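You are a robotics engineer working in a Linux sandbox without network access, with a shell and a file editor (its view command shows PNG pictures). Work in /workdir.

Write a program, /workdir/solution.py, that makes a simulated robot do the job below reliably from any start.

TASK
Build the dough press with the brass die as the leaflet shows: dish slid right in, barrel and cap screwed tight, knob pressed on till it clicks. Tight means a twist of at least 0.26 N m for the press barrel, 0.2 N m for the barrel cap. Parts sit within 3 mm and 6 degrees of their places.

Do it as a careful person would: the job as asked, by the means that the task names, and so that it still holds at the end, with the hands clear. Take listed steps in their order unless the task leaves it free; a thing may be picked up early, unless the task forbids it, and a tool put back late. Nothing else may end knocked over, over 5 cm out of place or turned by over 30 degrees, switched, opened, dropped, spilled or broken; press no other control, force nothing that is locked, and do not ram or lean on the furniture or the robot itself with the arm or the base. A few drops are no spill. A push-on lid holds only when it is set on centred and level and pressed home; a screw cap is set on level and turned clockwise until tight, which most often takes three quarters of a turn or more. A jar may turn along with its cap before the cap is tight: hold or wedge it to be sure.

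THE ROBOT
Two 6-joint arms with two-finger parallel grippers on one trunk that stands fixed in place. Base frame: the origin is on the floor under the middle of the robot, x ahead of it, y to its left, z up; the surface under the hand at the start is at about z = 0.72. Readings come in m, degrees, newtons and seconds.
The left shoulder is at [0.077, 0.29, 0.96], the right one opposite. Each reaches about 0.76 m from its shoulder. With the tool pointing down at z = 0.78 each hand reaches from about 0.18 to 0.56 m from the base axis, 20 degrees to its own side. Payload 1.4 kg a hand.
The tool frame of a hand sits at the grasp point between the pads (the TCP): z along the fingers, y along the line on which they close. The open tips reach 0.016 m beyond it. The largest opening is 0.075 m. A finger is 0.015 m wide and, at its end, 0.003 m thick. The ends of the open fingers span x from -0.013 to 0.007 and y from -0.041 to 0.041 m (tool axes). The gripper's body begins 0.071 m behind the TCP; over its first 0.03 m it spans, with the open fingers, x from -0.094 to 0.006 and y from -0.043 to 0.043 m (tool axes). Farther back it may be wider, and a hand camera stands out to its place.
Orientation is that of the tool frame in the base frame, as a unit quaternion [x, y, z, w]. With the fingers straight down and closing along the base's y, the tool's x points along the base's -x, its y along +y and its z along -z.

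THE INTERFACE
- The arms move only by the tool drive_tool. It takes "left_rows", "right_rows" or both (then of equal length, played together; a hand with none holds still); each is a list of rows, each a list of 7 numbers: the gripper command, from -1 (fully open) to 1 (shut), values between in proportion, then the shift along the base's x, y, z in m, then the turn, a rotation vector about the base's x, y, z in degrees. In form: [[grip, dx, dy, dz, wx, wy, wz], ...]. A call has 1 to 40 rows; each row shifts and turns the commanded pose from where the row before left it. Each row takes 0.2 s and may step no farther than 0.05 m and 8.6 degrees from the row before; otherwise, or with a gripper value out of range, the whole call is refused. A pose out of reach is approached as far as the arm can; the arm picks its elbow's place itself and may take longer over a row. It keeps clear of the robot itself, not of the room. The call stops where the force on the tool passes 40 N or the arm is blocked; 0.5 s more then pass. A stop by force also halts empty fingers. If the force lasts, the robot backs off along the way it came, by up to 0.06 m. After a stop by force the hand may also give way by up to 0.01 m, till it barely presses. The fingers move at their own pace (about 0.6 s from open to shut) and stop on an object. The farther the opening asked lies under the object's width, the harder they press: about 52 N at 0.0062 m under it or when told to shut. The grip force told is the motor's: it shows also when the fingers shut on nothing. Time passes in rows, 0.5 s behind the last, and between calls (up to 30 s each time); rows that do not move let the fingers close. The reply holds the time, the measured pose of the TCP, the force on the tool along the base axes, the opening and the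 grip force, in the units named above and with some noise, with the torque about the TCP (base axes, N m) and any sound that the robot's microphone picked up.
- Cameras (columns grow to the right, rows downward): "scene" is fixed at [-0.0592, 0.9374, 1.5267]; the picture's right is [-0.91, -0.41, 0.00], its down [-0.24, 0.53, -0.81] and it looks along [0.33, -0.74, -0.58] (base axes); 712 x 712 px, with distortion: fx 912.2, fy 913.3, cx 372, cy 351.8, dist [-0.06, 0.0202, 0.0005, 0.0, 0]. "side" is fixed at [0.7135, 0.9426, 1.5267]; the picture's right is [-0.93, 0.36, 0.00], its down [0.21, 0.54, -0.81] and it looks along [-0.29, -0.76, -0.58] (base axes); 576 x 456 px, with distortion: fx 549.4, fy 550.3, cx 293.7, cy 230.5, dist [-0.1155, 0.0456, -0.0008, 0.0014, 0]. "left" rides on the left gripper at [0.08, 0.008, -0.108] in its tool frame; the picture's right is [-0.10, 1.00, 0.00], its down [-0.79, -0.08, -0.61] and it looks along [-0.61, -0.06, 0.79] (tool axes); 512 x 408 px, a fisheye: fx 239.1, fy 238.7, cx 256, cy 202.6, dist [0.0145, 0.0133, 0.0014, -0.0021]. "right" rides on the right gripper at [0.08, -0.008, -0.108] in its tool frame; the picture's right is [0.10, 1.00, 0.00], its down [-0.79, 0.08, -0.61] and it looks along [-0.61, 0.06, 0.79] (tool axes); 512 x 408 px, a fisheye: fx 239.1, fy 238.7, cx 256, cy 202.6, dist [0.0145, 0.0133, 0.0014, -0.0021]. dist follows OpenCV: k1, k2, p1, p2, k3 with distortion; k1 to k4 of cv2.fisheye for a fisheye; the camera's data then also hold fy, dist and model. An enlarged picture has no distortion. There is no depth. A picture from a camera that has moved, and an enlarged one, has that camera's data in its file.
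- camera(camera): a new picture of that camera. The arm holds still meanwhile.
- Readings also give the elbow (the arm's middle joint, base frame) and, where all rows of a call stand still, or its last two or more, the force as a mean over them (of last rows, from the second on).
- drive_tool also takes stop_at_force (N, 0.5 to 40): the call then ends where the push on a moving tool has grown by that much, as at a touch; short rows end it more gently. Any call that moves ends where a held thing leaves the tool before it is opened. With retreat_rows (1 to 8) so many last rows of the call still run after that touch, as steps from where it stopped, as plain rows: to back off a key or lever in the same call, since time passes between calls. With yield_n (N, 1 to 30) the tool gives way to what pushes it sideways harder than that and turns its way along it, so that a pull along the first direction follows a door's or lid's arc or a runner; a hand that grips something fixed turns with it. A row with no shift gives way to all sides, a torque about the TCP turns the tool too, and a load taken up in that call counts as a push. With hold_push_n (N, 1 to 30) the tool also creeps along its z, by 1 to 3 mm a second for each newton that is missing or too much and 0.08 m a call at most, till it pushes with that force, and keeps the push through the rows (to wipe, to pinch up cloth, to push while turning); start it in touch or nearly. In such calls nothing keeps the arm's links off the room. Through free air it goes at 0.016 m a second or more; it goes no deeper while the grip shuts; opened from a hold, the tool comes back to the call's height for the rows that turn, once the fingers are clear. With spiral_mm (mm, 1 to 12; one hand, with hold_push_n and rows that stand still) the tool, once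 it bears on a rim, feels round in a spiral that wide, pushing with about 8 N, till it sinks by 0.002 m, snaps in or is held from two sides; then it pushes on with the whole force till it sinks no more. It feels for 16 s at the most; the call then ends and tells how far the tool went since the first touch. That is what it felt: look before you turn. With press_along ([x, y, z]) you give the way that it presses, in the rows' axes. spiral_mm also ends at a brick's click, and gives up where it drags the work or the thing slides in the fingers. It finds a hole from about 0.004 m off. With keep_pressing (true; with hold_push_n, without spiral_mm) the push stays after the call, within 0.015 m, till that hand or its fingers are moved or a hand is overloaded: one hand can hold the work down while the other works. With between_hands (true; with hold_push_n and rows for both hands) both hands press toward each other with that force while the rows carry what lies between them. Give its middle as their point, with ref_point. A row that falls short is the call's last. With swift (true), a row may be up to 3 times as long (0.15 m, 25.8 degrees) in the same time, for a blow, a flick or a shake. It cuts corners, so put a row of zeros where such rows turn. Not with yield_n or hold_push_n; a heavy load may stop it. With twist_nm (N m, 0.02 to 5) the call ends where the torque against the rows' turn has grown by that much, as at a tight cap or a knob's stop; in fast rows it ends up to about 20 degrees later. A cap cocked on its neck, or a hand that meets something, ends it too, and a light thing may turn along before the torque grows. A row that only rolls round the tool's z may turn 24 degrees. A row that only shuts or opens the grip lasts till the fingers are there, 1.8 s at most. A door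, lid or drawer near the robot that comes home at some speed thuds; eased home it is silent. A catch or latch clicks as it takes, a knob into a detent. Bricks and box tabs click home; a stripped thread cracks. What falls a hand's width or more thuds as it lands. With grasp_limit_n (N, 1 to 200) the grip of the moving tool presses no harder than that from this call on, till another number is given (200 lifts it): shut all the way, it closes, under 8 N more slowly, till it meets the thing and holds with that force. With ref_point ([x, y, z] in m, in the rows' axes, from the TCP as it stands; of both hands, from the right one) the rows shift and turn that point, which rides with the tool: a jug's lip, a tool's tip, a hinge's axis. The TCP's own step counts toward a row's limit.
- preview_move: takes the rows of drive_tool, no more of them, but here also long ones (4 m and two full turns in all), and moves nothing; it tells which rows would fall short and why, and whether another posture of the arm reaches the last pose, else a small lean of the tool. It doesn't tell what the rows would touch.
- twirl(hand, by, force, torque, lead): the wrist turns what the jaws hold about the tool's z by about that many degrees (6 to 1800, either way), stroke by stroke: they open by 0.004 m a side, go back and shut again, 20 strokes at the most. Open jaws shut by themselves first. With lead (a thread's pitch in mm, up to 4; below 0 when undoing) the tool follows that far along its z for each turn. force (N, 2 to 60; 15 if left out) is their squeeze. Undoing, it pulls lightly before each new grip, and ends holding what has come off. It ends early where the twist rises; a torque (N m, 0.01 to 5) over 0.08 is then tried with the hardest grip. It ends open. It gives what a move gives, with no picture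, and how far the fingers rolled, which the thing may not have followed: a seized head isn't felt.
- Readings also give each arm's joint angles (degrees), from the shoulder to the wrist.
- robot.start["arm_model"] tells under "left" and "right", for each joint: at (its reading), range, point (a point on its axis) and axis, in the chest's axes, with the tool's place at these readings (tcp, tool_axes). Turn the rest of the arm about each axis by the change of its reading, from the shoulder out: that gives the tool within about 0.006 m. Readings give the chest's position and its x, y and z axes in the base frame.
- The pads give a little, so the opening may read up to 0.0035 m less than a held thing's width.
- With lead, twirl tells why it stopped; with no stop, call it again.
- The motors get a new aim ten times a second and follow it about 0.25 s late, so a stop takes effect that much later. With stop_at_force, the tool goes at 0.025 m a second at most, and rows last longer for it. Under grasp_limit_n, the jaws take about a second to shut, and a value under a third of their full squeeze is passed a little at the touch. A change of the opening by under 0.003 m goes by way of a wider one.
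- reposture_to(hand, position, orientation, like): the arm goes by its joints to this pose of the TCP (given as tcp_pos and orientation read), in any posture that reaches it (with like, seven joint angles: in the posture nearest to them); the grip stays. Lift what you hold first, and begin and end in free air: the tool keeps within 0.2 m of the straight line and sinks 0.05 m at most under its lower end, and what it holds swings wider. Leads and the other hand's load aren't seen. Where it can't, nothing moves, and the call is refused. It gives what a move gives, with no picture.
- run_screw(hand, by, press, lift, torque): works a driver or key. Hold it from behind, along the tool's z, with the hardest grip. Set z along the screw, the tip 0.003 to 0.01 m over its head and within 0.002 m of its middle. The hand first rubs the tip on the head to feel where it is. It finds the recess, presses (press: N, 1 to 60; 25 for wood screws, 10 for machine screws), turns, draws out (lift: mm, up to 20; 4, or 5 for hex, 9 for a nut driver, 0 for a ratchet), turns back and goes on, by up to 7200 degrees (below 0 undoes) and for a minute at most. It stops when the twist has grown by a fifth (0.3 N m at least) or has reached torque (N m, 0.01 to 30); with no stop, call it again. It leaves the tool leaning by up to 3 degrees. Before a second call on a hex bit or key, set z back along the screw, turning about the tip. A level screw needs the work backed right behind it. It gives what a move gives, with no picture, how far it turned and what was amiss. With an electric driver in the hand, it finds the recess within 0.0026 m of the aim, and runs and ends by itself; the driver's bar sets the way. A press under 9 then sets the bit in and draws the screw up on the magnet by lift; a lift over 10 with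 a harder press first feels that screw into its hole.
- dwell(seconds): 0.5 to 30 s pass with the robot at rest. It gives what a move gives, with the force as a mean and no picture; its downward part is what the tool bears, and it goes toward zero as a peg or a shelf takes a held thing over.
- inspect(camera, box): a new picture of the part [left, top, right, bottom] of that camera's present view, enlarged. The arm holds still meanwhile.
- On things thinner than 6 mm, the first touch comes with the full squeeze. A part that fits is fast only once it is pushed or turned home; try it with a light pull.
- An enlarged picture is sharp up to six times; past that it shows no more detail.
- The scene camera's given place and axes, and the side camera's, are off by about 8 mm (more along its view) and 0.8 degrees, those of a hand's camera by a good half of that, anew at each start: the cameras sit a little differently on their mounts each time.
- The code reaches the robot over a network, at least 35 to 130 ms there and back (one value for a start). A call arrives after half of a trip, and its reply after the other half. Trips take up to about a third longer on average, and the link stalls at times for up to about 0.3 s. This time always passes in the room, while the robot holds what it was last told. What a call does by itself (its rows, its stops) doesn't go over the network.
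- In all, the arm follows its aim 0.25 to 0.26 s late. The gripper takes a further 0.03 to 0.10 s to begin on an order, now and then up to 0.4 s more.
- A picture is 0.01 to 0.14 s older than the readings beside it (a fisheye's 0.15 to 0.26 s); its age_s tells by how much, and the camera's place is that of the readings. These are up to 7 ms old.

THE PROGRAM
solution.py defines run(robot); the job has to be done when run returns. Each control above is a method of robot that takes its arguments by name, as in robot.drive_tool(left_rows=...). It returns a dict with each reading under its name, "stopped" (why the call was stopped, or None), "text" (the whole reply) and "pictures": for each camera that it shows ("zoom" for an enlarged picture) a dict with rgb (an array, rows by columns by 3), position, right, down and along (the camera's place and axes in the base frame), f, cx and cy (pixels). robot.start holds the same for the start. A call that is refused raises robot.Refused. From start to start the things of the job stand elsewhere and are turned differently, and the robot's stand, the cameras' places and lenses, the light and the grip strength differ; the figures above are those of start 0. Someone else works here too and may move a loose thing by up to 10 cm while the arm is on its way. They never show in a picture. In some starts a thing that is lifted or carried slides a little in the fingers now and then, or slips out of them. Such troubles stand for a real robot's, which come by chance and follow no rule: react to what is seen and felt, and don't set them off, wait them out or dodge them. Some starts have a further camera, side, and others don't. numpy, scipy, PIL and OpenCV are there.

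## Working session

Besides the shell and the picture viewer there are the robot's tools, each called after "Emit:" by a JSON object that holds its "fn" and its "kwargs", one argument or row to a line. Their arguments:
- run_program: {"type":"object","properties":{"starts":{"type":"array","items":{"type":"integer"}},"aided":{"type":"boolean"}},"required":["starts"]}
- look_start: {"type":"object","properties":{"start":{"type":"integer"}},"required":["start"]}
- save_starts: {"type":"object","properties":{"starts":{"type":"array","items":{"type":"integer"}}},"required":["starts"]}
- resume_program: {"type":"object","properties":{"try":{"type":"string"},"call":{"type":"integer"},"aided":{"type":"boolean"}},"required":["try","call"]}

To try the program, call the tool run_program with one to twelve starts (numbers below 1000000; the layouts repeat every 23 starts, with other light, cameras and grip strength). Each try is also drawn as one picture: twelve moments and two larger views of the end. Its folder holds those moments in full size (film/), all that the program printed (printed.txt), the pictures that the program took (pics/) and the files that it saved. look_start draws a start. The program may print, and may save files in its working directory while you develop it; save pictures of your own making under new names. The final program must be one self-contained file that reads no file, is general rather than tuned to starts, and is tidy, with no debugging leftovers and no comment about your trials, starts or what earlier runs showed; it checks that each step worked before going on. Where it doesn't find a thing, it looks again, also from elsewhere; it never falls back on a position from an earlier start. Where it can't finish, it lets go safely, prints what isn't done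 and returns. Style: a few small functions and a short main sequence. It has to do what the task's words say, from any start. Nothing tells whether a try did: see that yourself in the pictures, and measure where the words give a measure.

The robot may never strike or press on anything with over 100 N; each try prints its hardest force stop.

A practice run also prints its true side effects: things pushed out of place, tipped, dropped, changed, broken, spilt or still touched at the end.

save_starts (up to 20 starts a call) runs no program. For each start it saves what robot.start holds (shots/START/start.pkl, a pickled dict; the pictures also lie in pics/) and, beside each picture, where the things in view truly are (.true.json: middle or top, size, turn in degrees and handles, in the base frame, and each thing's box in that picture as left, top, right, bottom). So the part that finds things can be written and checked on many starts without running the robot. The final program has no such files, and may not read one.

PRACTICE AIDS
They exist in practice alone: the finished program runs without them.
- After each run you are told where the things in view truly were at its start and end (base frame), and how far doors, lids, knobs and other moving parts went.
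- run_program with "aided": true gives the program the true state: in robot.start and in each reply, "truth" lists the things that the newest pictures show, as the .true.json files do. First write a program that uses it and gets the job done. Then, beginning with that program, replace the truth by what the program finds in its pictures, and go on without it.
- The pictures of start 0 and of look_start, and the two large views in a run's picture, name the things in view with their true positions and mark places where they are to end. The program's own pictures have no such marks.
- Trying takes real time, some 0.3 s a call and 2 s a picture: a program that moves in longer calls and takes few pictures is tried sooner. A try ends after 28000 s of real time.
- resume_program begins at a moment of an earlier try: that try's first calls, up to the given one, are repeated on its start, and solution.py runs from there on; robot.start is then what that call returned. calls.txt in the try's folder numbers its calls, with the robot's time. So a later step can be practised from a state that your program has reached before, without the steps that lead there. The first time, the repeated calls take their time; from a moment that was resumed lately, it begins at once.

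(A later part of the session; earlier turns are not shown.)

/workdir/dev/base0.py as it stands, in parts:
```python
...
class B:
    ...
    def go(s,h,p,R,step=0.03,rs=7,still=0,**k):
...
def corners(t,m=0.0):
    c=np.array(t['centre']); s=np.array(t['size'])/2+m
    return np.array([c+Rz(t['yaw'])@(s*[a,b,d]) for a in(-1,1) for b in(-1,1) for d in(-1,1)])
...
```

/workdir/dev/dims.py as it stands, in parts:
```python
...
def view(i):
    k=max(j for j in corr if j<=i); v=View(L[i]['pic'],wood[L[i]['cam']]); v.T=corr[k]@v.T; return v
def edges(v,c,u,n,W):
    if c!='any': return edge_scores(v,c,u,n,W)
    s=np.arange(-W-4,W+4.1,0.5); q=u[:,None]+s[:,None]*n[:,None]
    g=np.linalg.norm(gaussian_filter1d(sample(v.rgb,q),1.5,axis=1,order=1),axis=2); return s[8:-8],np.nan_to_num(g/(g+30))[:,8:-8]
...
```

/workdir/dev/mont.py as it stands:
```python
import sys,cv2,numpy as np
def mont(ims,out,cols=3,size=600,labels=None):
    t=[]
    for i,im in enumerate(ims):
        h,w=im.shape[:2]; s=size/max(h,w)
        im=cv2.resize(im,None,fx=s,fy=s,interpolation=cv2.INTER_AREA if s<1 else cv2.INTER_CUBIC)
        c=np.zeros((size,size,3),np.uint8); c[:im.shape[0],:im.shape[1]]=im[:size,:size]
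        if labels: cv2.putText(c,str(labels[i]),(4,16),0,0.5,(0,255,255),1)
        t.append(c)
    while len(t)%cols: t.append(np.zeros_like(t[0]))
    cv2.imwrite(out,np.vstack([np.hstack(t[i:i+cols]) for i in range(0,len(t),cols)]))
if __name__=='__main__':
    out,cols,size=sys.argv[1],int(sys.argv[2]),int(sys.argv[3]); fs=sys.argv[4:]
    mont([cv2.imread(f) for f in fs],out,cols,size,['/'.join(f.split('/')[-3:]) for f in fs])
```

View /workdir/v/a.png

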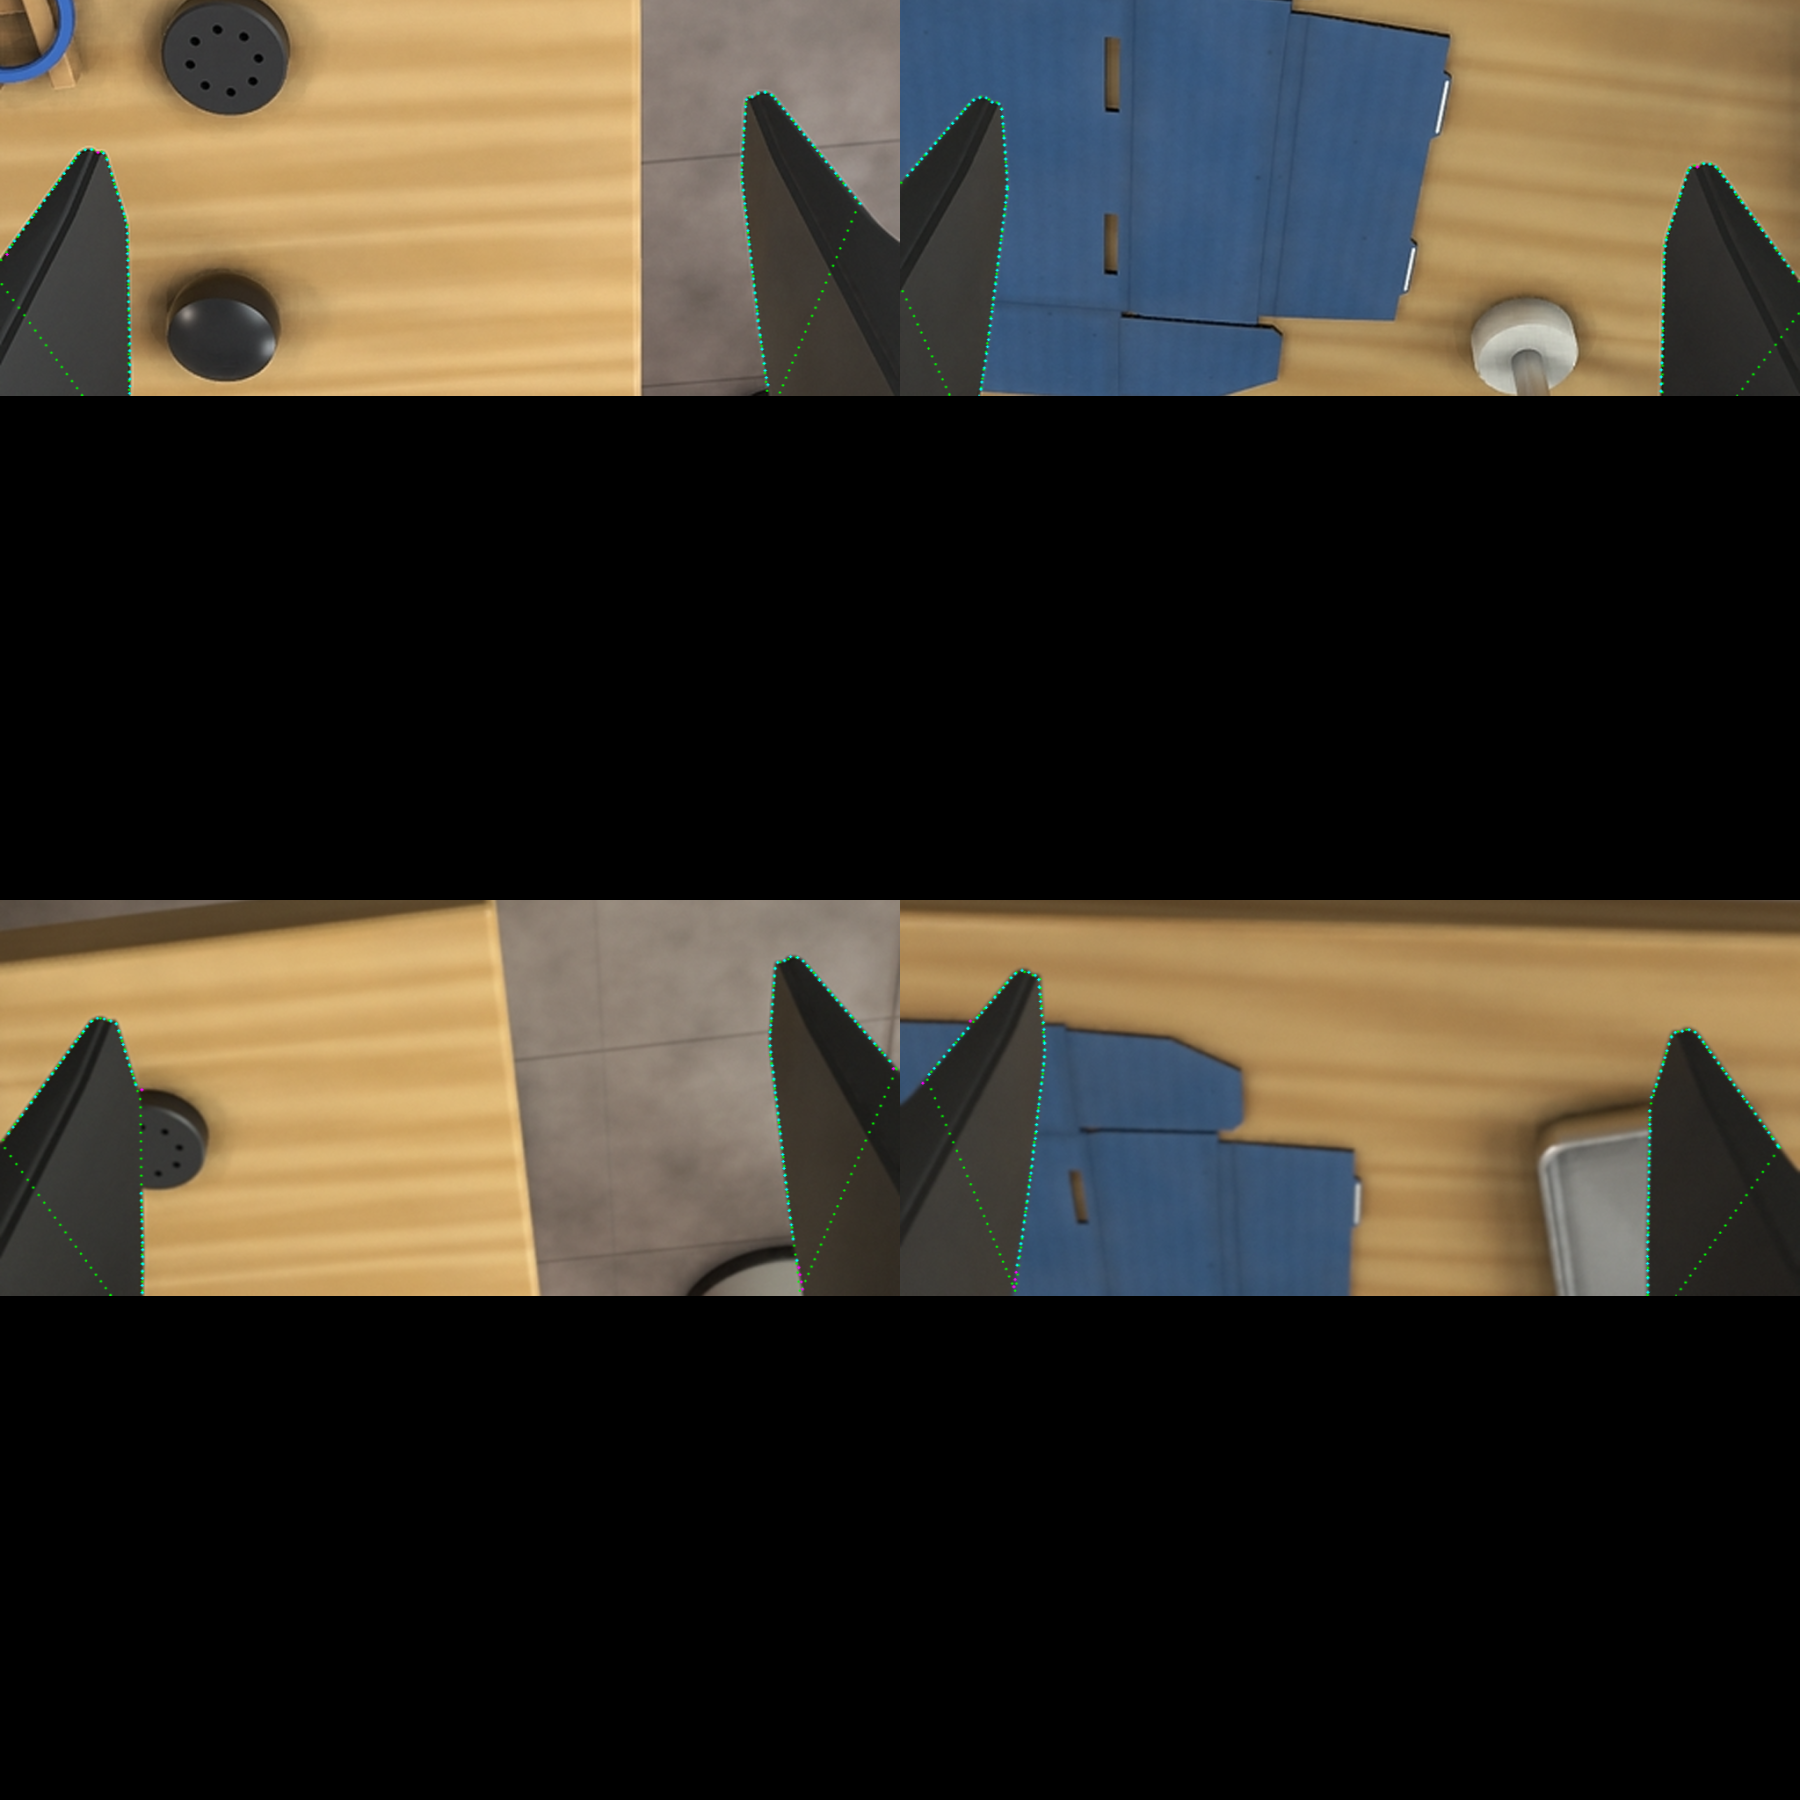

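```bash
cd /workdir; python3 - <<'E'
import json,glob
import numpy as np
for k in (0,1,3,17):
    for f in sorted(glob.glob(f'shots/{k}/pics/*.true.json')):
        J=json.load(open(f)); J=J if isinstance(J,list) else J.get('things',J)
        t=[x for x in J if x['name']=='leaflet']
        if t: print(k,t[0]); break
J=json.load(open('shots/0/pics/000_scene.true.json')); print(type(J))
for x in (J if isinstance(J,list) else J['things'])[:14]: print(x)
E
ls runs/008_start4 runs/008_start4/pics | head -30
```

```text
0 {'name': 'leaflet', 'centre': [0.659, 0.001, 0.853], 'size': [0.42, 0.193, 0.265], 'yaw': -99.0, 'tilt': 0, 'foot_top_z': [0.72, 0.985], 'box': [81, 223, 301, 378]}
1 {'name': 'leaflet', 'centre': [0.755, -0.087, 0.853], 'size': [0.42, 0.193, 0.265], 'yaw': -78.0, 'tilt': 0, 'foot_top_z': [0.72, 0.985], 'box': [14, 238, 137, 387]}
3 {'name': 'leaflet', 'centre': [0.671, -0.061, 0.853], 'size': [0.42, 0.193, 0.265], 'yaw': -84.0, 'tilt': 0, 'foot_top_z': [0.72, 0.985], 'box': [58, 205, 266, 376]}
17 {'name': 'leaflet', 'centre': [0.597, -0.051, 0.853], 'size': [0.42, 0.193, 0.265], 'yaw': -87.0, 'tilt': 0, 'foot_top_z': [0.72, 0.985], 'box': [123, 198, 333, 362]}
<class 'dict'>
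{'name': 'press stand', 'centre': [0.41, 0.062, 0.762], 'size': [0.12, 0.16, 0.085], 'yaw': -89.0, 'tilt': 0, 'foot_top_z': [0.72, 0.805], 'box': [271, 343, 394, 442]}
{'name': 'catch dish', 'centre': [0.378, -0.179, 0.729], 'size': [0.075, 0.125, 0.018], 'yaw': -71.0, 'tilt': 0, 'foot_top_z': [0.72, 0.738], 'box': [373, 297, 455, 335]}
{'name': 'stick die', 'centre': [0.332, 0.186, 0.726], 'size': [0.04, 0.04, 0.012], 'yaw': -84.0, 'tilt': 0, 'foot_top_z': [0.72, 0.732], 'box': [323, 460, 356, 487]}
{'name': 'press gasket', 'centre': [0.314, 0.278, 0.734], 'size': [0.05, 0.05, 0.004], 'yaw': -88.0, 'tilt': 0, 'foot_top_z': [0.732, 0.736], 'box': [297, 507, 340, 540]}
{'name': 'press plunger', 'centre': [0.485, -0.315, 0.787], 'size': [0.04, 0.04, 0.135], 'yaw': 14.0, 'tilt': 0, 'foot_top_z': [0.72, 0.855], 'box': [383, 194, 398, 272]}
{'name': 'press barrel', 'centre': [0.429, 0.187, 0.774], 'size': [0.058, 0.058, 0.108], 'yaw': 23.0, 'tilt': 0, 'foot_top_z': [0.72, 0.828], 'box': [246, 380, 294, 473]}
{'name': 'barrel cap', 'centre': [0.339, -0.072, 0.728], 'size': [0.055, 0.055, 0.017], 'yaw': 1.0, 'tilt': 0, 'foot_top_z': [0.72, 0.737], 'box': [393, 345, 431, 375]}
{'name': 'palm knob', 'centre': [0.447, 0.324, 0.732], 'size': [0.042, 0.042, 0.024], 'yaw': 130.0, 'tilt': 0, 'foot_top_z': [0.72, 0.744], 'box': [184, 501, 219, 534]}
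{'name': 'gasket rest', 'centre': [0.314, 0.278, 0.726], 'size': [0.034, 0.062, 0.012], 'yaw': -88.0, 'tilt': 0, 'foot_top_z': [0.72, 0.732], 'box': [289, 508, 349, 548]}
{'name': 'blue tray left inner wall', 'centre': [0.42, -0.388, 0.721], 'handles': [[0.42, -0.373, 0.721]], 'moves': 'turns', 'axis': [1.0, 0.0, 0.0], 'pivot': [0.42, -0.412, 0.721], 'now': 0.0, 'shut_open': [90.0, 0.0], 'box': [400, 240, 474, 267]}
{'name': 'noodle die', 'centre': [0.34, 0.345, 0.726], 'size': [0.04, 0.04, 0.012], 'yaw': -90.0, 'tilt': 0, 'foot_top_z': [0.72, 0.732], 'box': [254, 545, 290, 578]}
{'name': 'blue tray left wall top', 'centre': [0.42, -0.415, 0.721], 'moves': 'turns', 'axis': [1.0, 0.0, 0.0], 'pivot': [0.42, -0.419, 0.721], 'now': 0.0, 'shut_open': [90.0, 0.0], 'box': [409, 239, 473, 254]}
{'name': 'blue tray left front ear', 'centre': [0.331, -0.441, 0.721], 'handles': [[0.335, -0.416, 0.721]], 'moves': 'turns', 'axis': [1.0, 0.0, 0.0], 'pivot': [0.329, -0.47, 0.721], 'now': 0.0, 'shut_open': [90.0, 0.0]}
{'name': 'blue tray left outer wall', 'centre': [0.42, -0.443, 0.721], 'moves': 'turns', 'axis': [1.0, 0.0, 0.0], 'pivot': [0.42, -0.467, 0.721], 'now': 0.0, 'shut_open': [90.0, 0.0], 'box': [408, 227, 473, 252]}
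runs/008_start4:
calls.txt
film
film.png
log.pkl
log.txt
pics
printed.txt
solution.py

runs/008_start4/pics:
000_left.json
000_left.png
000_right.json
000_right.png
000_scene.json
000_scene.png
000_side.json
000_side.png
005_zoom.json
005_zoom.png
006_zoom.json
006_zoom.png
008_zoom.json
008_zoom.png
009_zoom.json
009_zoom.png
012_zoom.json
012_zoom.png
013_zoom.json
```

```bash
mkdir -p /workdir/src && cd /workdir/src && cat > 1_geometry.py <<'E'
"""Builds the dough press: dish, brass die, gasket, barrel, plunger, cap and knob, in that order.

The arms' readings are a few degrees off, so each arm is first calibrated by looking at the stand
and at its own fingertips. Every part is then measured in the hand camera before it is gripped, while
it is held over its place, and after it has been let go. Poses are 4 x 4 matrices in metres; shapes
are written in millimetres, with z counted from a thing's underside.
"""
from dataclasses import dataclass
from itertools import product

import cv2
import numpy as np
from numpy.linalg import inv, norm
from scipy.ndimage import gaussian_filter1d
from scipy.optimize import least_squares
from scipy.spatial.transform import Rotation

MM = 0.001
TABLE = 0.72
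UP = np.array([0.0, 0.0, 1.0])


class Trouble(Exception):
    """A step did not work."""


# ---------------------------------------------------------------- geometry

def turn(vector):
    return Rotation.from_rotvec(vector).as_matrix()


def spin(degrees):
    return turn(UP * np.radians(degrees))


def frame(position=(0, 0, 0), rotation=np.eye(3)):
    pose = np.eye(4)
    pose[:3, :3], pose[:3, 3] = rotation, position
    return pose


def apply(pose, points):
    return points @ pose[:3, :3].T + pose[:3, 3]


def shifted(pose, shift):
    return frame(pose[:3, 3] + shift, pose[:3, :3])


def nudged(pose, step):
    """The pose shifted by step[:3] and turned about its own origin by step[3:]."""
    return frame(pose[:3, 3] + step[:3], turn(step[3:]) @ pose[:3, :3])


def offset(pose, base):
    """The step that nudges base to pose."""
    return np.r_[pose[:3, 3] - base[:3, 3], Rotation.from_matrix(pose[:3, :3] @ base[:3, :3].T).as_rotvec()]


def swung(pose, point, rotation):
    return frame(point - rotation @ point, rotation) @ pose


def heading(vector):
    return np.degrees(np.arctan2(vector[1], vector[0]))


def tilt(pose):
    return np.degrees(np.arccos(min(pose[2, 2], 1)))


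def unit(vector):
    return vector / norm(vector)


def ramp(value, low, high):
    return np.clip((value - low) / (high - low), 0, 1)


def tool(yaw, lean):
    """Fingers pointing down, leaned forward towards the heading yaw, closing on a level line."""
    return spin(yaw) @ turn([0, -np.radians(lean), 0]) @ np.diag([-1.0, 1.0, -1.0])


def between(start, goal, pace, turning=6):
    """Poses from start (left out) to goal, at most pace metres and turning degrees apart."""
    step = offset(goal, start)
    count = int(np.ceil(max(norm(step[:3]) / pace, np.degrees(norm(step[3:])) / turning, 1)))
    return [nudged(start, step * (k + 1) / count) for k in range(count)]


def lathe(*profile, size=(0, 0), y=0, count=72):
    """Points on level circles (radius, z); size stretches them into rounded rectangles."""
    angles = (np.arange(count) + 0.5) * 2 * np.pi / count
    ring = np.c_[np.cos(angles), np.sin(angles), np.zeros(count)]
    return np.vstack([ring * r + np.sign(ring) * [*size, 0] + [0, y, z] for r, z in profile]) * MM


def solid(radius, bottom, top, size=(0, 0), x=0, y=0):
    """An upright cylinder, or with size an upright box with rounded corners."""
    return np.array([x, y, (bottom + top) / 2, *size, (top - bottom) / 2, radius]) * MM


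def distance(points, pose, solids):
    """How far each point lies outside the solids, which stand at pose."""
    solids = np.array(solids)
    out = abs(apply(inv(pose), points)[..., None, :] - solids[:, :3]) - solids[:, 3:6]
    side, end = norm(out[..., :2].clip(0), axis=-1) - solids[:, 6], out[..., 2]
    return (np.hypot(side.clip(0), end.clip(0)) + np.maximum(side, end).clip(None, 0)).min(-1)


E
cat > 2_parts.py <<'E'
# ---------------------------------------------------------------- the things

@dataclass
class Thing:
    solids: list        # its bulk, for keeping clear
    edges: list         # (points, colour): outlines that show more of the colour inside than outside
    width: float = 0    # between the pads
    tip: float = 0      # height of the fingertips when it is gripped
    squeeze: float = 0
    rim: float = 0      # height over the table at which it meets the press
    seat: float = 0     # and at which it ends


NECK = np.array([0, 5 * MM, 0])
THINGS = {
    'stand': Thing(
        [solid(14, 0, 12, (46, 66)), solid(3, 12, 20, (0, 52), 41.5, -11), solid(3, 12, 20, (0, 52), -41.5, -11),
         solid(3, 12, 73, (18.5, 8), y=61), solid(3, 62, 73, (18.5, 25), y=30), solid(33.4, 62, 75, y=5),
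         solid(25, 75, 85, y=5)],
        [(lathe((11.5, 0), (14, 2.5), (14, 9.5), (13.3, 11.3), (11.5, 12), size=(46, 66)), 'red'),
         (lathe((3, 10), (3, 72), size=(18.5, 8), y=61.2), 'red'), (lathe((33.4, 62), (33.4, 74.2), y=5), 'red'),
         (lathe((25, 75.2), (25, 84), y=5), '-red'), (lathe((16.9, 81.5), y=5), 'red')]),
    'dish': Thing([solid(12, 0, 18, (25.5, 50.5))], [(lathe((12, 15), (11.5, 17), size=(25.5, 50.5)), 'grey')],
                  2.5, 9.5, 50, 20, 12),
    'die': Thing([solid(20, 0, 12)], [(lathe((19.5, 12)), 'brass'), (lathe((11, 12)), '-brass')], 40, 3.5, 25, 85, 81.5),
    'gasket': Thing([solid(25, 0, 4)], [(lathe((25, 0), (25, 4)), 'blue')], 50, -4, 20, 93.5, 85),
    'barrel': Thing([solid(29, 0, 18), solid(23.6, 0, 108)], [(lathe((23.6, 108)), 'grey'), (lathe((29, 15)), 'grey')],
                    47.2, 45, 50, 93.5, 76),
    'plunger': Thing([solid(20, 0, 13.5), solid(6, 0, 135)], [(lathe((20, 0.5), (20, 13)), 'grey')], 12, 98, 50, 184, 93.5),
    'cap': Thing([solid(27.5, 0, 17)], [(lathe((27.5, 0), (27.5, 15.5), (25, 17)), 'red')], 55, 3, 50, 228.5, 171),
    'knob': Thing([solid(21, 0, 24)], [(lathe((16, 0), (21, 6), (21, 8), (19.5, 21), (12, 23)), 'dark')],
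                  42, 2.5, 50, 228.5, 218.5),
    'noodle die': Thing([solid(20, 0, 12)], [(lathe((20, 0), (20, 11.5)), 'dark')]),
    'rest': Thing([solid(1, 0, 12, (16, 30))], []),
    'leaflet': Thing([solid(1, 0, 14 * k + 7, (209, 5), y=10 * k + 5) for k in range(19)], []),
}
RAILED = -12.5 * MM     # where the dish's middle ends, along the stand
PAD = np.array([6.3, 0, 16]) * MM   # the pads' lowest corner in the tool frame


def finger_edges(opening):
    tip = np.array([[-4.65, 0, 16], [6.3, 0, 16], [6.3, 2.35, 17.2], [6.3, 3.05, 16.5],
                    [-22.9, 0, -6], [6.35, 0, -6], [6.35, 7, -6]]) * MM
    return [((tip + [0, opening / 2, 0]) * [1, side, 1], 'dark') for side in (-1, 1)]


def hand_balls(opening):
    """The gripper and its camera as balls (x, y, z, radius) in the tool frame."""
    balls = [(x, side * (opening / MM / 2 + radius), z, radius)
             for z, back, radius in ((14.5, -5, 1.5), (10, -9, 2), (4, -14, 2.7), (-6, -23, 3.5), (-18, -33, 6),
                                     (-32, -43, 8), (-47, -56, 10), (-64, -94, 12))
             for x in np.linspace(back + radius, 6.3 - radius, 4) for side in (-1, 1)]
    balls += [(x, y, -88, 18) for x in (-76, -44, -12) for y in (-28, 0, 28)]
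    balls += [(-43, 0, z, 38) for z in (-125, -165, -205)]
    balls += [(87, 0, -117, 26), (52, 0, -130, 12), (20, 0, -140, 12)]
    return np.array(balls) * MM


def skin(name):
    """A thing's surface as balls without radius."""
    points = np.vstack([lathe((r, z - h), (r, z), (r, z + h), size=(sx, sy), count=12)
                        for _, _, z, sx, sy, h, r in np.array(THINGS[name].solids) / MM])
    return np.c_[points, np.zeros(len(points))]


E
cat > 3_vision.py <<'E'
# ---------------------------------------------------------------- seeing

def wood_colour(rgb):
    pixels = rgb.reshape(-1, 3).astype(np.float32)
    warm, yellow = -np.diff(np.log(pixels + 4)).T
    return np.median(pixels[(warm > 0.05) & (warm < 0.45) & (yellow > 0.28) & (yellow < 0.9) & (pixels[:, 0] > 70)], 0)


def sample(image, pixels):
    return cv2.remap(image, pixels.astype(np.float32), None, cv2.INTER_LINEAR,
                     borderMode=cv2.BORDER_CONSTANT, borderValue=(np.nan,) * 3)


class View:
    """A picture, its camera's pose, and maps of the parts' colours judged against the table's wood."""

    def __init__(self, picture, pose, wood):
        self.lens, self.pose = picture, pose
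        self.rgb = picture['rgb'].astype(np.float32)
        smooth = np.log(cv2.GaussianBlur(self.rgb, (0, 0), 0.7) + 4)
        red, green, blue = np.moveaxis(smooth - np.log(wood + 4), -1, 0)
        warm, yellow = red - green, green - blue
        self.maps = {
            'red': ramp(warm, 0.2, 0.45) * ramp(yellow, 0.35, 0.1),
            'grey': ramp(yellow, -0.12, -0.35) * ramp(warm, 0.1, -0.08),
            'blue': ramp(warm + yellow, -1.0, -1.4),
            'brass': ramp(yellow - warm, 0.12, 0.4),
            'dark': ramp(smooth.max(2) - np.log(wood[0]), -0.55, -1.0),
        }

    def colour(self, name):
        return 1 - self.maps[name[1:]] if name[0] == '-' else self.maps[name]

    def project(self, points):
        return project(self.lens, (points - self.pose[:3, 3]) @ self.pose[:3, :3])

    def outline(self, points, pose, spacing=4):
        """Points along the shape's outline: on the shape, in the picture, and their outward normals."""
        pixels = self.project(apply(pose, points))
        hull = cv2.convexHull(pixels.astype(np.float32), returnPoints=False)[:, 0]
        hull = np.r_[hull, hull[0]]
        sides = np.diff(pixels[hull], axis=0)
        lengths = norm(sides, axis=1)
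        run = np.r_[0, np.cumsum(lengths)]
        marks = np.arange(0, run[-1], max(spacing, run[-1] / 400))
        side = np.searchsorted(run, marks, side='right') - 1
        share = ((marks - run[side]) / lengths[side])[:, None]
        spots = points[hull[side]] * (1 - share) + points[hull[side + 1]] * share
        return spots, self.project(apply(pose, spots)), sides[side, ::-1] * [1, -1] / lengths[side, None]

    def find_edges(self, colour, pixels, normals, reach):
        """The best edge of the colour within reach along each normal, and how distinct it is."""
        steps = np.arange(-reach - 4, reach + 4.1, 0.5)
        across = pixels[:, None] + steps[:, None] * normals[:, None]
        fall = -7.5 * gaussian_filter1d(sample(self.colour(colour), across), 3, axis=1, order=1, truncate=2.6)
        slope = norm(gaussian_filter1d(sample(self.rgb, across), 1.5, axis=1, order=1), axis=2)
        score, steps = np.nan_to_num(fall.clip(0) * slope / (slope + 15))[:, 8:-8], steps[8:-8]
        best = (score * (1 - 0.5 * (steps / reach) ** 2)).argmax(1).clip(1, len(steps) - 2)
        before, peak, after = (score[np.arange(len(score)), best + k] for k in (-1, 0, 1))
        fine = np.clip((before - after) / np.minimum(before - 2 * peak + after, -1e-9), -2, 2) / 4
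        return pixels + (steps[best] + fine)[:, None] * normals, peak

    def snap(self, edges, pose, reach):
        """The pose shifted across the picture to where its outlines suit the colours best."""
        span = np.arange(-reach, reach + 1, max(2, reach / 30))
        shifts, score = np.array(list(product(span, span)))[:, None], 0
        for points, colour in edges:
            _, pixels, normals = self.outline(points, pose, 8)
            soft = cv2.GaussianBlur(self.colour(colour), (0, 0), 2.5)
            inner, outer = (sample(soft, shifts + pixels + side * normals) for side in (-5, 5))
            score = score + np.nan_to_num(inner - outer).clip(0).sum(1)
        depth = (apply(pose, edges[0][0].mean(0)) - self.pose[:3, 3]) @ self.pose[:3, 2]
        return shifted(pose, self.pose[:3, :2] @ shifts[score.argmax(), 0] * depth / self.lens['f'])

    def fit(self, edges, guess, doubt, reach=40):
        """Fits the outlines, starting from a guess with a doubt for each shift and turn.

        Returns the pose, the share of the outlines that was found, and the pose's information matrix.
        """
        pose, prior = self.snap(edges, guess, reach), np.diag(np.array(doubt, float) ** -2)
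        for band in (24, 16, 12, 8, 6, 4, 3, 3):
            found = []
            for points, colour in edges:
                spots, pixels, normals = self.outline(points, pose)
                found.append((spots, normals, *self.find_edges(colour, pixels, normals, band)))
            spots, normals, marks, strength = map(np.concatenate, zip(*found))
            trust, scale = np.where(strength > 0.06, np.minimum(strength / 0.25, 1), 0), max(band / 8, 0.4)

            def misses(trial):
                return ((self.project(apply(trial, spots)) - marks) * normals).sum(1)

            for slack in (3, 1, 1, 1, 1):
                miss = misses(pose)
                slopes = np.array([misses(nudged(pose, 1e-5 * axis)) - miss for axis in np.eye(6)]) / 1e-5
                weighted = slopes * trust / (1 + (miss / scale / slack) ** 2) / (4 * scale) ** 2
                information = weighted @ slopes.T + prior
                pose = nudged(pose, -np.linalg.solve(information, weighted @ miss + prior @ offset(pose, guess)))
        return pose, np.mean((abs(misses(pose)) < 1) & (trust > 0)), information


def project(lens, rays):
    """Pixels of points given in the camera's frame."""
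    if lens.get('model') == 'fisheye':
        radius = np.hypot(rays[..., 0], rays[..., 1]) + 1e-9
        angle = np.arctan2(radius, rays[..., 2])
        gain = angle * np.polyval([*lens['dist'][::-1], 1], angle ** 2) / radius
    else:
        gain = 1 / np.maximum(rays[..., 2], 1e-3)
    return rays[..., :2] * gain[..., None] * [lens['f'], lens.get('fy', lens['f'])] + [lens['cx'], lens['cy']]


def camera_pose(picture):
    axes = np.c_[picture['right'], picture['down'], picture['along']]
    return frame(picture['position'], Rotation.from_matrix(axes).as_matrix())


E
cat > 4_arm.py <<'E'
# ---------------------------------------------------------------- the arms

OPEN = 0.075
# An arm's errors: six joint offsets, the camera's shift and turn on its mount, the shoulder's sag.
USUAL_ERRORS = np.r_[np.zeros(12), 0.03]
ERROR_SPREAD = np.r_[0.02, [0.04] * 5, 0.003, 0.003, 0.006, [0.007] * 3, 0.02]


class Arm:
    """One arm. Its poses are true ones; the readings' errors are dealt with in here."""

    def __init__(self, robot, side):
        self.robot, self.side, self.state = robot, side, robot.start
        self.base = np.array([0.06, 0.3 if side == 'left' else -0.3, 0.96])
        self.errors = USUAL_ERRORS.copy()
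        self.lens = robot.start['pictures'][side]
        self.mount = inv(self.read()) @ camera_pose(self.lens)
        self.wood = wood_colour(self.lens['rgb'])
        self.opening = OPEN
        self.load, self.hold = None, None   # the held thing's name, and its pose in the tool frame

    def sense(self, name):
        return np.array(self.state[f'{self.side}_{name}'])

    def read(self):
        return frame(self.sense('tcp_pos'), Rotation.from_quat(self.sense('orientation')).as_matrix())

    def posture(self, read):
        """The joints' places and axes for a tool reading, and the slack (in m) to the arm's limits."""
        x, y, z, point = read[:3].T
        wrist = point - 0.1666 * z - 0.0435 * x
        out = unit((wrist - self.base) * [1, 1, 0])
        level = np.array([-out[1], out[0], 0])
        link = unit(z - (z @ level) * level)
        hinge = np.cross(level, link)
        shoulder, forearm_end = self.base + 0.02 * out, wrist - 0.074 * link
        span = forearm_end - shoulder
        stretch = norm(span)
        bend = np.arccos(np.clip((stretch ** 2 + 0.264 ** 2 - 0.2522 ** 2) / (0.528 * stretch), -1, 1))
        rise = np.arctan2(span @ out, span[2]) - bend
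        elbow = shoulder + 0.264 * (np.sin(rise) * out + np.cos(rise) * UP)
        forearm = np.arctan2((forearm_end - elbow) @ out, (forearm_end - elbow)[2])
        pitch = np.degrees(np.pi - np.arctan2(link @ out, -link[2]) - forearm) - 13.8
        roll = np.degrees(np.arctan2(y @ hinge, x @ hinge))
        slack = min(0.512 - stretch, stretch - 0.14, 2 * MM * min(86 - abs(pitch), 114 - abs(roll)))
        return [self.base, shoulder, elbow, forearm_end, wrist, wrist], [UP, level, level, level, hinge, z], slack

    def actual(self, read, errors):
        points, axes, _ = self.posture(read)
        angles = errors[:6].copy()
        angles[1] += errors[12] * (norm((points[4] - self.base)[:2]) - 0.4)
        for point, axis, angle in reversed(list(zip(points, axes, angles))):
            read = swung(read, point, turn(axis * angle))
        return read

    def reading(self, pose):
        """What the arm reads when the tool truly is at the pose."""
        read = pose
        for _ in range(4):
            read = nudged(read, offset(pose, self.actual(read, self.errors)))
        return read

    def pose(self):
        return self.actual(self.read(), self.errors)

    def slack(self, pose):
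        return self.posture(nudged(pose, offset(pose, self.actual(pose, self.errors))))[2]

    def eye(self, errors):
        return self.mount @ frame(errors[6:9], turn(errors[9:12]))

    def bearing(self, point):
        return heading(point - self.base)

    def balls(self, opening=None):
        """The hand and what it holds."""
        hand = hand_balls(self.opening if opening is None else opening)
        if self.load is None:
            return hand
        load = skin(self.load)
        return np.vstack([hand, np.c_[apply(self.hold, load[:, :3]), load[:, 3]]])

    def drive(self, steps, **options):
        """Plays steps (shift, turn) of the readings; tells why it stopped, if it did."""
        grip = 1 if self.load else 1 - 2 * self.opening / OPEN
        rows = [[float(value) for value in (grip, *step[:3], *np.degrees(step[3:]))] for step in steps]
        for first in range(0, len(rows), 40):
            self.state = self.robot.drive_tool(**{f'{self.side}_rows': rows[first:first + 40]}, **options)
            if self.state['stopped']:
                break
        return self.state['stopped']

    def move(self, *path, pace=0.03, **options):
        steps, start, last = [], self.pose(), self.read()
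        for goal in path:
            for pose in between(start, goal, pace):
                aim = self.reading(pose)
                steps.append(offset(aim, last))
                last = aim
            start = goal
        return self.drive(steps + [np.zeros(6)], **options)

    def settle(self, goal, within=0.8 * MM, tries=4):
        """Takes up what the soft joints fall short by."""
        for _ in range(tries):
            miss = offset(goal, self.pose())
            if norm(miss[:3]) < within and np.degrees(norm(miss[3:])) < 0.6:
                break
            self.move(nudged(self.pose(), 0.8 * miss))

    def spread(self, opening):
        self.opening, self.load = min(opening, OPEN), None
        self.drive([np.zeros(6)] * 2)

    def grip(self, name, hold):
        """Shuts on a thing and tells whether the gap is that of the thing."""
        self.load, self.hold = name, hold
        self.drive([np.zeros(6)] * 3, grasp_limit_n=THINGS[name].squeeze)
        self.opening = float(self.sense('finger_gap'))
        return self.holding()

    def holding(self):
        gap, width = self.sense('finger_gap') / MM, THINGS[self.load].width
        return max(width - 4, 0.4) < gap < width + 1.5

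    def look(self, points=None, margin=0.015):
        """The whole picture, or an enlarged one of the given points."""
        pose = self.pose() @ self.eye(self.errors)
        if points is None:
            return View(self.robot.camera(camera=self.side)['pictures'][self.side], pose, self.wood)
        rays = apply(inv(pose), points)
        pixels, size = project(self.lens, rays), np.array(self.lens['rgb'].shape[1::-1])
        half = np.ptp(pixels, axis=0).max() / 2 + margin * self.lens['f'] / norm(rays, axis=1).min()
        half = np.clip(half, 42, size[1] / 2)
        middle = np.clip((pixels.min(0) + pixels.max(0)) / 2, half, size - half)
        box = [int(value) for value in (*(middle - half), *(middle + half))]
        return View(self.robot.inspect(camera=self.side, box=box)['pictures']['zoom'], pose, self.wood)


E
python3 - <<'E'
import pickle,sys,numpy as np
sys.path.insert(0,'/workdir/dev')
src=''.join(open('/workdir/src/'+f).read() for f in('1_geometry.py','2_parts.py','3_vision.py','4_arm.py'))
exec(src)
np.set_printoptions(precision=3,suppress=True,linewidth=200)
# is the zoom's camera pose the plain camera's pose, and is the mount from the start accurate?
D=pickle.load(open('/workdir/runs/007_start1/log.pkl','rb'))
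class R: start=pickle.load(open('/workdir/shots/1/start.pkl','rb'))
for h in('left','right'):
    a=Arm(R,h); E_=[]
    for l in D['log']:
        if l['cam']!=h: continue
        a.state=l['st']; e=offset(camera_pose(l['pic']),a.read()@a.mount); E_.append(np.r_[e[:3]*1e3,np.degrees(e[3:])])
    print(h,np.mean(E_,0),np.std(E_,0),np.abs(E_).max(0))
E
```

```text
left [-0.417  0.031 -0.047 -0.018 -0.047  0.01 ] [0.494 0.356 0.23  0.046 0.047 0.048] [1.399 0.749 0.543 0.105 0.154 0.129]
right [ 0.187  0.568  0.344 -0.03   0.064 -0.044] [0.295 0.509 0.278 0.066 0.045 0.078] [0.909 1.43  0.845 0.128 0.158 0.216]
```

```bash
cd /workdir; python3 - <<'E'
import pickle,sys,numpy as np
src=''.join(open('/workdir/src/'+f).read() for f in('1_geometry.py','2_parts.py','3_vision.py','4_arm.py'))
exec(src)
np.set_printoptions(precision=2,suppress=True,linewidth=200)
D=pickle.load(open('/workdir/runs/006_start0/log.pkl','rb'))
class R: start=pickle.load(open('/workdir/shots/0/start.pkl','rb'))
A={h:Arm(R,h) for h in('left','right')}
for l in D['log'][:48]:
    a=A[l['cam']]; a.state=l['st']; e=offset(camera_pose(l['pic']),a.read()@a.mount); print(l['cam'][0],l['st']['time'],l['tag'][:8],e[:3]*1e3,np.degrees(e[3:]),l['pic']['age_s'])
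E
head -60 runs/006_start0/calls.txt | tr '\n' ';'
```

```text
l 4.1 full [ 0.1  -0.17  0.08] [-0.01 -0.01  0.04] 0.215
l 4.1 press st [ 0.1  -0.17  0.08] [-0.02 -0.03  0.04] 0.219
l 4.1 press ba [ 0.1  -0.17  0.08] [-0.02 -0.04  0.04] 0.209
l 4.1 barrel c [ 0.1  -0.17  0.08] [-0.03 -0.04  0.04] 0.212
l 6.0 full [-0.9   0.17  0.19] [-0.03 -0.04 -0.06] 0.208
l 6.0 press st [-1.    0.17  0.19] [-0.03 -0.04 -0.06] 0.211
l 6.0 press ba [-0.9   0.17  0.19] [-0.03 -0.04 -0.06] 0.201
l 7.4 full [-1.24  0.07  0.21] [-0.05  0.03 -0.01] 0.231
l 7.4 press st [-1.24  0.07  0.21] [-0.06  0.03 -0.  ] 0.2
l 7.4 press ba [-1.24  0.07  0.21] [-0.07  0.04  0.01] 0.214
l 7.4 barrel c [-1.24  0.07  0.21] [-0.07  0.04  0.01] 0.217
l 7.4 palm kno [-1.24  0.07  0.21] [-0.07  0.04  0.01] 0.22
l 10.5 full [ 0.11 -0.72  0.05] [0.12 0.02 0.01] 0.226
l 10.5 press st [ 0.11 -0.72  0.05] [0.12 0.01 0.01] 0.206
l 10.5 press ba [ 0.11 -0.72  0.05] [0.12 0.01 0.01] 0.209
l 12.9 full [-0.63 -0.86  0.1 ] [0.19 0.05 0.08] 0.215
l 12.9 press st [-0.63 -0.86  0.1 ] [0.19 0.06 0.09] 0.218
l 18.0 full [-0.87  0.48  0.24] [-0.01 -0.16 -0.  ] 0.222
l 18.0 press st [-0.87  0.48  0.24] [-0.01 -0.16 -0.  ] 0.202
l 18.0 barrel c [-0.87  0.48  0.24] [-0.01 -0.16 -0.  ] 0.226
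l 20.4 full [-0.07 -0.2  -0.31] [-0.01 -0.02  0.07] 0.211
l 20.4 press ba [ 0.03 -0.2  -0.31] [-0.01 -0.02  0.07] 0.225
l 20.4 stick di [ 0.03 -0.2  -0.31] [-0.01 -0.03  0.07] 0.228
l 20.4 press ga [ 0.03 -0.2  -0.31] [-0.01 -0.03  0.07] 0.231
l 20.4 palm kno [ 0.03 -0.2  -0.31] [-0.01 -0.03  0.07] 0.201
l 20.4 noodle d [ 0.03 -0.2  -0.31] [-0.01 -0.03  0.07] 0.205
l 22.5 full [-0.61 -0.14 -0.08] [-0.03  0.02 -0.  ] 0.207
l 22.5 press ba [-0.61 -0.04 -0.08] [-0.04  0.03  0.02] 0.21
l 22.5 stick di [-0.61  0.06 -0.08] [-0.04  0.04  0.04] 0.224
l 22.5 press ga [-0.61  0.06 -0.08] [-0.04  0.05  0.04] 0.204
l 22.5 palm kno [-0.61  0.06 -0.08] [-0.05  0.05  0.04] 0.207
l 22.5 noodle d [-0.61  0.06 -0.08] [-0.05  0.05  0.04] 0.23
r 28.6 full [-0.17  0.36 -0.63] [-0.09  0.15  0.14] 0.204
r 28.6 press st [-0.37  0.46 -0.83] [-0.11  0.19  0.16] 0.174
r 31.6 full [0.71 0.82 0.15] [-0.11 -0.1  -0.04] 0.179
r 31.6 press st [0.71 0.82 0.15] [-0.11 -0.09 -0.05] 0.203
r 31.6 press ba [0.71 0.82 0.15] [-0.11 -0.09 -0.05] 0.173
r 34.6 full [0.41 0.45 0.04] [-0.1   0.07  0.04] 0.178
r 34.6 catch di [ 0.31  0.35 -0.06] [-0.11  0.1   0.05] 0.181
r 34.6 barrel c [ 0.21  0.45 -0.06] [-0.11  0.14  0.05] 0.185
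r 34.6 press pl [ 0.11  0.55 -0.06] [-0.12  0.17  0.05] 0.174
r 36.5 full [-0.18  0.33  0.23] [-0.15  0.04  0.04] 0.18
r 36.5 catch di [-0.18  0.43  0.23] [-0.16  0.05  0.05] 0.184
r 36.5 barrel c [-0.18  0.43  0.23] [-0.17  0.05  0.05] 0.197
r 36.5 press pl [-0.18  0.43  0.23] [-0.17  0.05  0.05] 0.177
r 38.6 full [0.37 0.04 0.26] [-0.04  0.15  0.07] 0.193
r 38.6 press pl [0.47 0.04 0.26] [-0.04  0.14  0.07] 0.196
r 40.9 full [0.21 0.11 0.43] [-0.03  0.2  -0.08] 0.178
1 2.4 s drive_tool;2 4.1 s drive_tool;3 4.2 s camera;4 4.3 s inspect;5 4.4 s inspect;6 4.4 s inspect;7 6.0 s drive_tool;8 6.1 s camera;9 6.1 s inspect;10 6.2 s inspect;11 7.4 s drive_tool;12 7.5 s camera;13 7.5 s inspect;14 7.6 s inspect;15 7.7 s inspect;16 7.8 s inspect;17 10.5 s drive_tool;18 10.6 s camera;19 10.7 s inspect;20 10.7 s inspect;21 12.9 s drive_tool;22 13.0 s camera;23 13.1 s inspect;24 18.0 s drive_tool;25 18.1 s camera;26 18.2 s inspect;27 18.3 s inspect;28 20.4 s drive_tool;29 20.5 s camera;30 20.6 s inspect;31 20.6 s inspect;32 20.7 s inspect;33 20.8 s inspect;34 20.8 s inspect;35 22.5 s drive_tool;36 22.6 s camera;37 22.7 s inspect;38 22.8 s inspect;39 22.8 s inspect;40 22.9 s inspect;41 23.0 s inspect;42 25.2 s drive_tool;43 28.6 s drive_tool;44 28.7 s camera;45 28.8 s inspect;46 31.6 s drive_tool;47 31.6 s camera;48 31.7 s inspect;49 31.8 s inspect;50 34.6 s drive_tool;51 34.7 s camera;52 34.8 s inspect;53 34.9 s inspect;54 35.0 s inspect;55 36.5 s drive_tool;56 36.6 s camera;57 36.7 s inspect;58 36.7 s inspect;59 36.8 s inspect;60 38.6 s drive_tool;
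```

```bash
cd /workdir; python3 - <<'E'
import pickle,sys,numpy as np
src=''.join(open('/workdir/src/'+f).read() for f in('1_geometry.py','2_parts.py','3_vision.py','4_arm.py'))
exec(src)
np.set_printoptions(precision=2,suppress=True,linewidth=200)
for h in('left','right'):
  M=[]
  for k in range(23):
    class R: start=pickle.load(open(f'/workdir/shots/{k}/start.pkl','rb'))
    a=Arm(R,h); M.append(np.r_[a.mount[:3,3]*1e3,Rotation.from_matrix(a.mount[:3,:3]).as_rotvec(degrees=True)])
  print(h,np.mean(M,0),np.std(M,0)); print(np.array(M)[:5])
# FK from joint readings against both
D=pickle.load(open('/workdir/runs/006_start0/log.pkl','rb'))
class R: start=pickle.load(open('/workdir/shots/0/start.pkl','rb'))
a=Arm(R,'left'); m=R.start['arm_model']['left']
def fk(q):
    T=frame(m['tcp'],Rotation.from_matrix(np.array(m['tool_axes']).T).as_matrix())
    for j in range(6,-1,-1):
        ax=np.array(m['axis'][j]); 
        if norm(ax)>0: T=swung(T,np.array(m['point'][j]),turn(unit(ax)*np.radians(q[j]-m['at'][j])))
    return shifted(T,[0,0,.96])
last=None
for l in D['log'][:32]:
    if l['st']['time']==last: continue
    last=l['st']['time']; a.state=l['st']; F=fk(l['st']['left_joint angles'])
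    print(offset(a.read(),F)[:3]*1e3,offset(camera_pose(l['pic'])@inv(a.mount),F)[:3]*1e3)
print(D['log'][0]['st']['text'])
E
```

```text
left [  79.83    7.79 -106.3   -28.44  -31.34   91.78] [0.49 0.46 0.42 0.07 0.09 0.08]
[[  80.48    7.51 -106.31  -28.52  -31.39   91.92]
 [  79.89    7.33 -105.93  -28.4   -31.4    91.77]
 [  79.69    8.51 -105.97  -28.47  -31.25   91.74]
 [  78.94    7.47 -106.17  -28.45  -31.34   91.6 ]
 [  79.64    6.95 -106.37  -28.41  -31.19   91.82]]
right [  79.88   -7.69 -107.64  -30.57  -27.72   81.09] [0.57 0.8  0.22 0.08 0.08 0.07]
[[  80.03   -6.97 -107.71  -30.7   -27.79   81.24]
 [  80.65   -6.95 -107.66  -30.56  -27.8    81.06]
 [  78.98   -8.58 -107.73  -30.51  -27.64   81.02]
 [  80.35   -8.11 -107.61  -30.55  -27.64   80.93]
 [  80.93   -7.48 -107.89  -30.54  -27.58   81.18]]
[-0.03  0.13  0.18] [ 0.09 -0.    0.28]
[-0.2   0.03 -0.56] [-1.06  0.05 -0.27]
[-0.01  0.22 -0.43] [-1.25  0.25 -0.28]
[ 0.08  0.16 -0.07] [ 0.17 -0.33 -0.18]
[-0.08  0.47 -0.38] [-0.7  -0.09 -0.48]
[ 0.12  0.19 -0.33] [-0.46  0.65  0.06]
[-0.22  0.15  0.05] [-0.24  0.02 -0.23]
[-0.4  -0.07 -0.12] [-1.04 -0.24 -0.24]
taken
```

```bash
cd /workdir; cat > dev/load.py <<'E'
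import pickle,sys,glob,os
sys.path.insert(0,'/workdir/dev')
from mont import mont
for _f in sorted(glob.glob('/workdir/src/[1-9]_*.py')): exec(compile(open(_f).read(),_f,'exec'))
np.set_printoptions(precision=2,suppress=True,linewidth=200)
def fake(k):
    class R: start=pickle.load(open(f'/workdir/shots/{k}/start.pkl','rb'))
    return R
def draw(view,edges,T,scale=1,gamma=1):
    im=cv2.resize(view.lens['rgb'][...,::-1].copy(),None,fx=scale,fy=scale,interpolation=cv2.INTER_CUBIC)
    if gamma!=1: im=(255*(im/255.)**gamma).astype(np.uint8)
    for P,c in edges:
        _,u,n=view.outline(P,T,6); m,s=view.find_edges(c,u,n,3); ok=(abs(((m-u)*n).sum(1))<1)&(s>.06)
        for p,o in zip(u,ok):
            p=(p+0.5)*scale-0.5
            if np.abs(p).max()<5000: cv2.circle(im,(int(round(p[0]*16)),int(round(p[1]*16))),14,(0,255,0) if o else (255,0,255),-1,cv2.LINE_AA,4)
    return im
E
cat > dev/t.py <<'E'
exec(open('/workdir/dev/load.py').read())
A=pickle.load(open('dev/poses.pkl','rb'))
MOUNT={'left':frame([.07983,.00779,-.1063],turn(np.radians([-28.44,-31.34,91.78]))),'right':frame([.07988,-.00769,-.10764],turn(np.radians([-30.57,-27.72,81.09])))}
for mode in('tool','cam','mean'):
  E=[];X=[]
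  for d,rows in A.items():
    for h in('left','right'):
        a=Arm(fake(d[-1]),h); a.mount=MOUNT[h]; obs=[]
        for r in rows:
            if r['h']!=h or r['q']<.35: continue
            a.state=r['st']; t=a.read(); c=r['Tc']@inv(a.mount)
            obs.append(({'tool':t,'cam':c,'mean':nudged(t,offset(c,t)/2)}[mode],inv(r['Tc'])@r['T'],r['T0']))
        def res(x,raw=False):
            e=USUAL_ERRORS+x[:13]*ERROR_SPREAD; out=[]
            for read,seen,T0 in obs:
                S=a.actual(read,e)@a.eye(e)@seen; out.append(offset(S@frame([0,0,.06]),nudged(T0,np.r_[x[13:15]*.0004,0,0,0,x[15]*.005])@frame([0,0,.06])))
            return np.array(out) if raw else np.r_[(np.array(out)/([.0008]*3+[.005]*3)).ravel(),x]
        o=least_squares(res,np.zeros(16),max_nfev=6); E.append(res(o.x,True)); X.append(USUAL_ERRORS+o.x[:13]*ERROR_SPREAD)
  E=np.vstack(E); print(mode,E[:,:3].std(0)*1e3,np.degrees(E[:,3:].std(0)),np.array(X)[:,12]*1e3)
E
time python3 dev/t.py
```

```text
tool [0.97 1.16 0.88] [0.25 0.21 0.17] [-18.04  29.59  62.02  59.49 -32.72  86.54  99.25  40.1  -10.36  67.3   28.85  88.02]
cam [0.96 1.12 0.88] [0.25 0.21 0.16] [-19.05  36.8   61.6   61.46 -35.56  89.78 104.06  34.51  -7.47  66.07  33.59  84.65]
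mean [0.96 1.13 0.87] [0.25 0.21 0.16] [-18.56  33.19  61.81  60.47 -34.14  88.16 101.66  37.31  -8.91  66.69  31.23  86.33]
real	0m15.532s
user	0m15.455s
sys	0m0.129s
```

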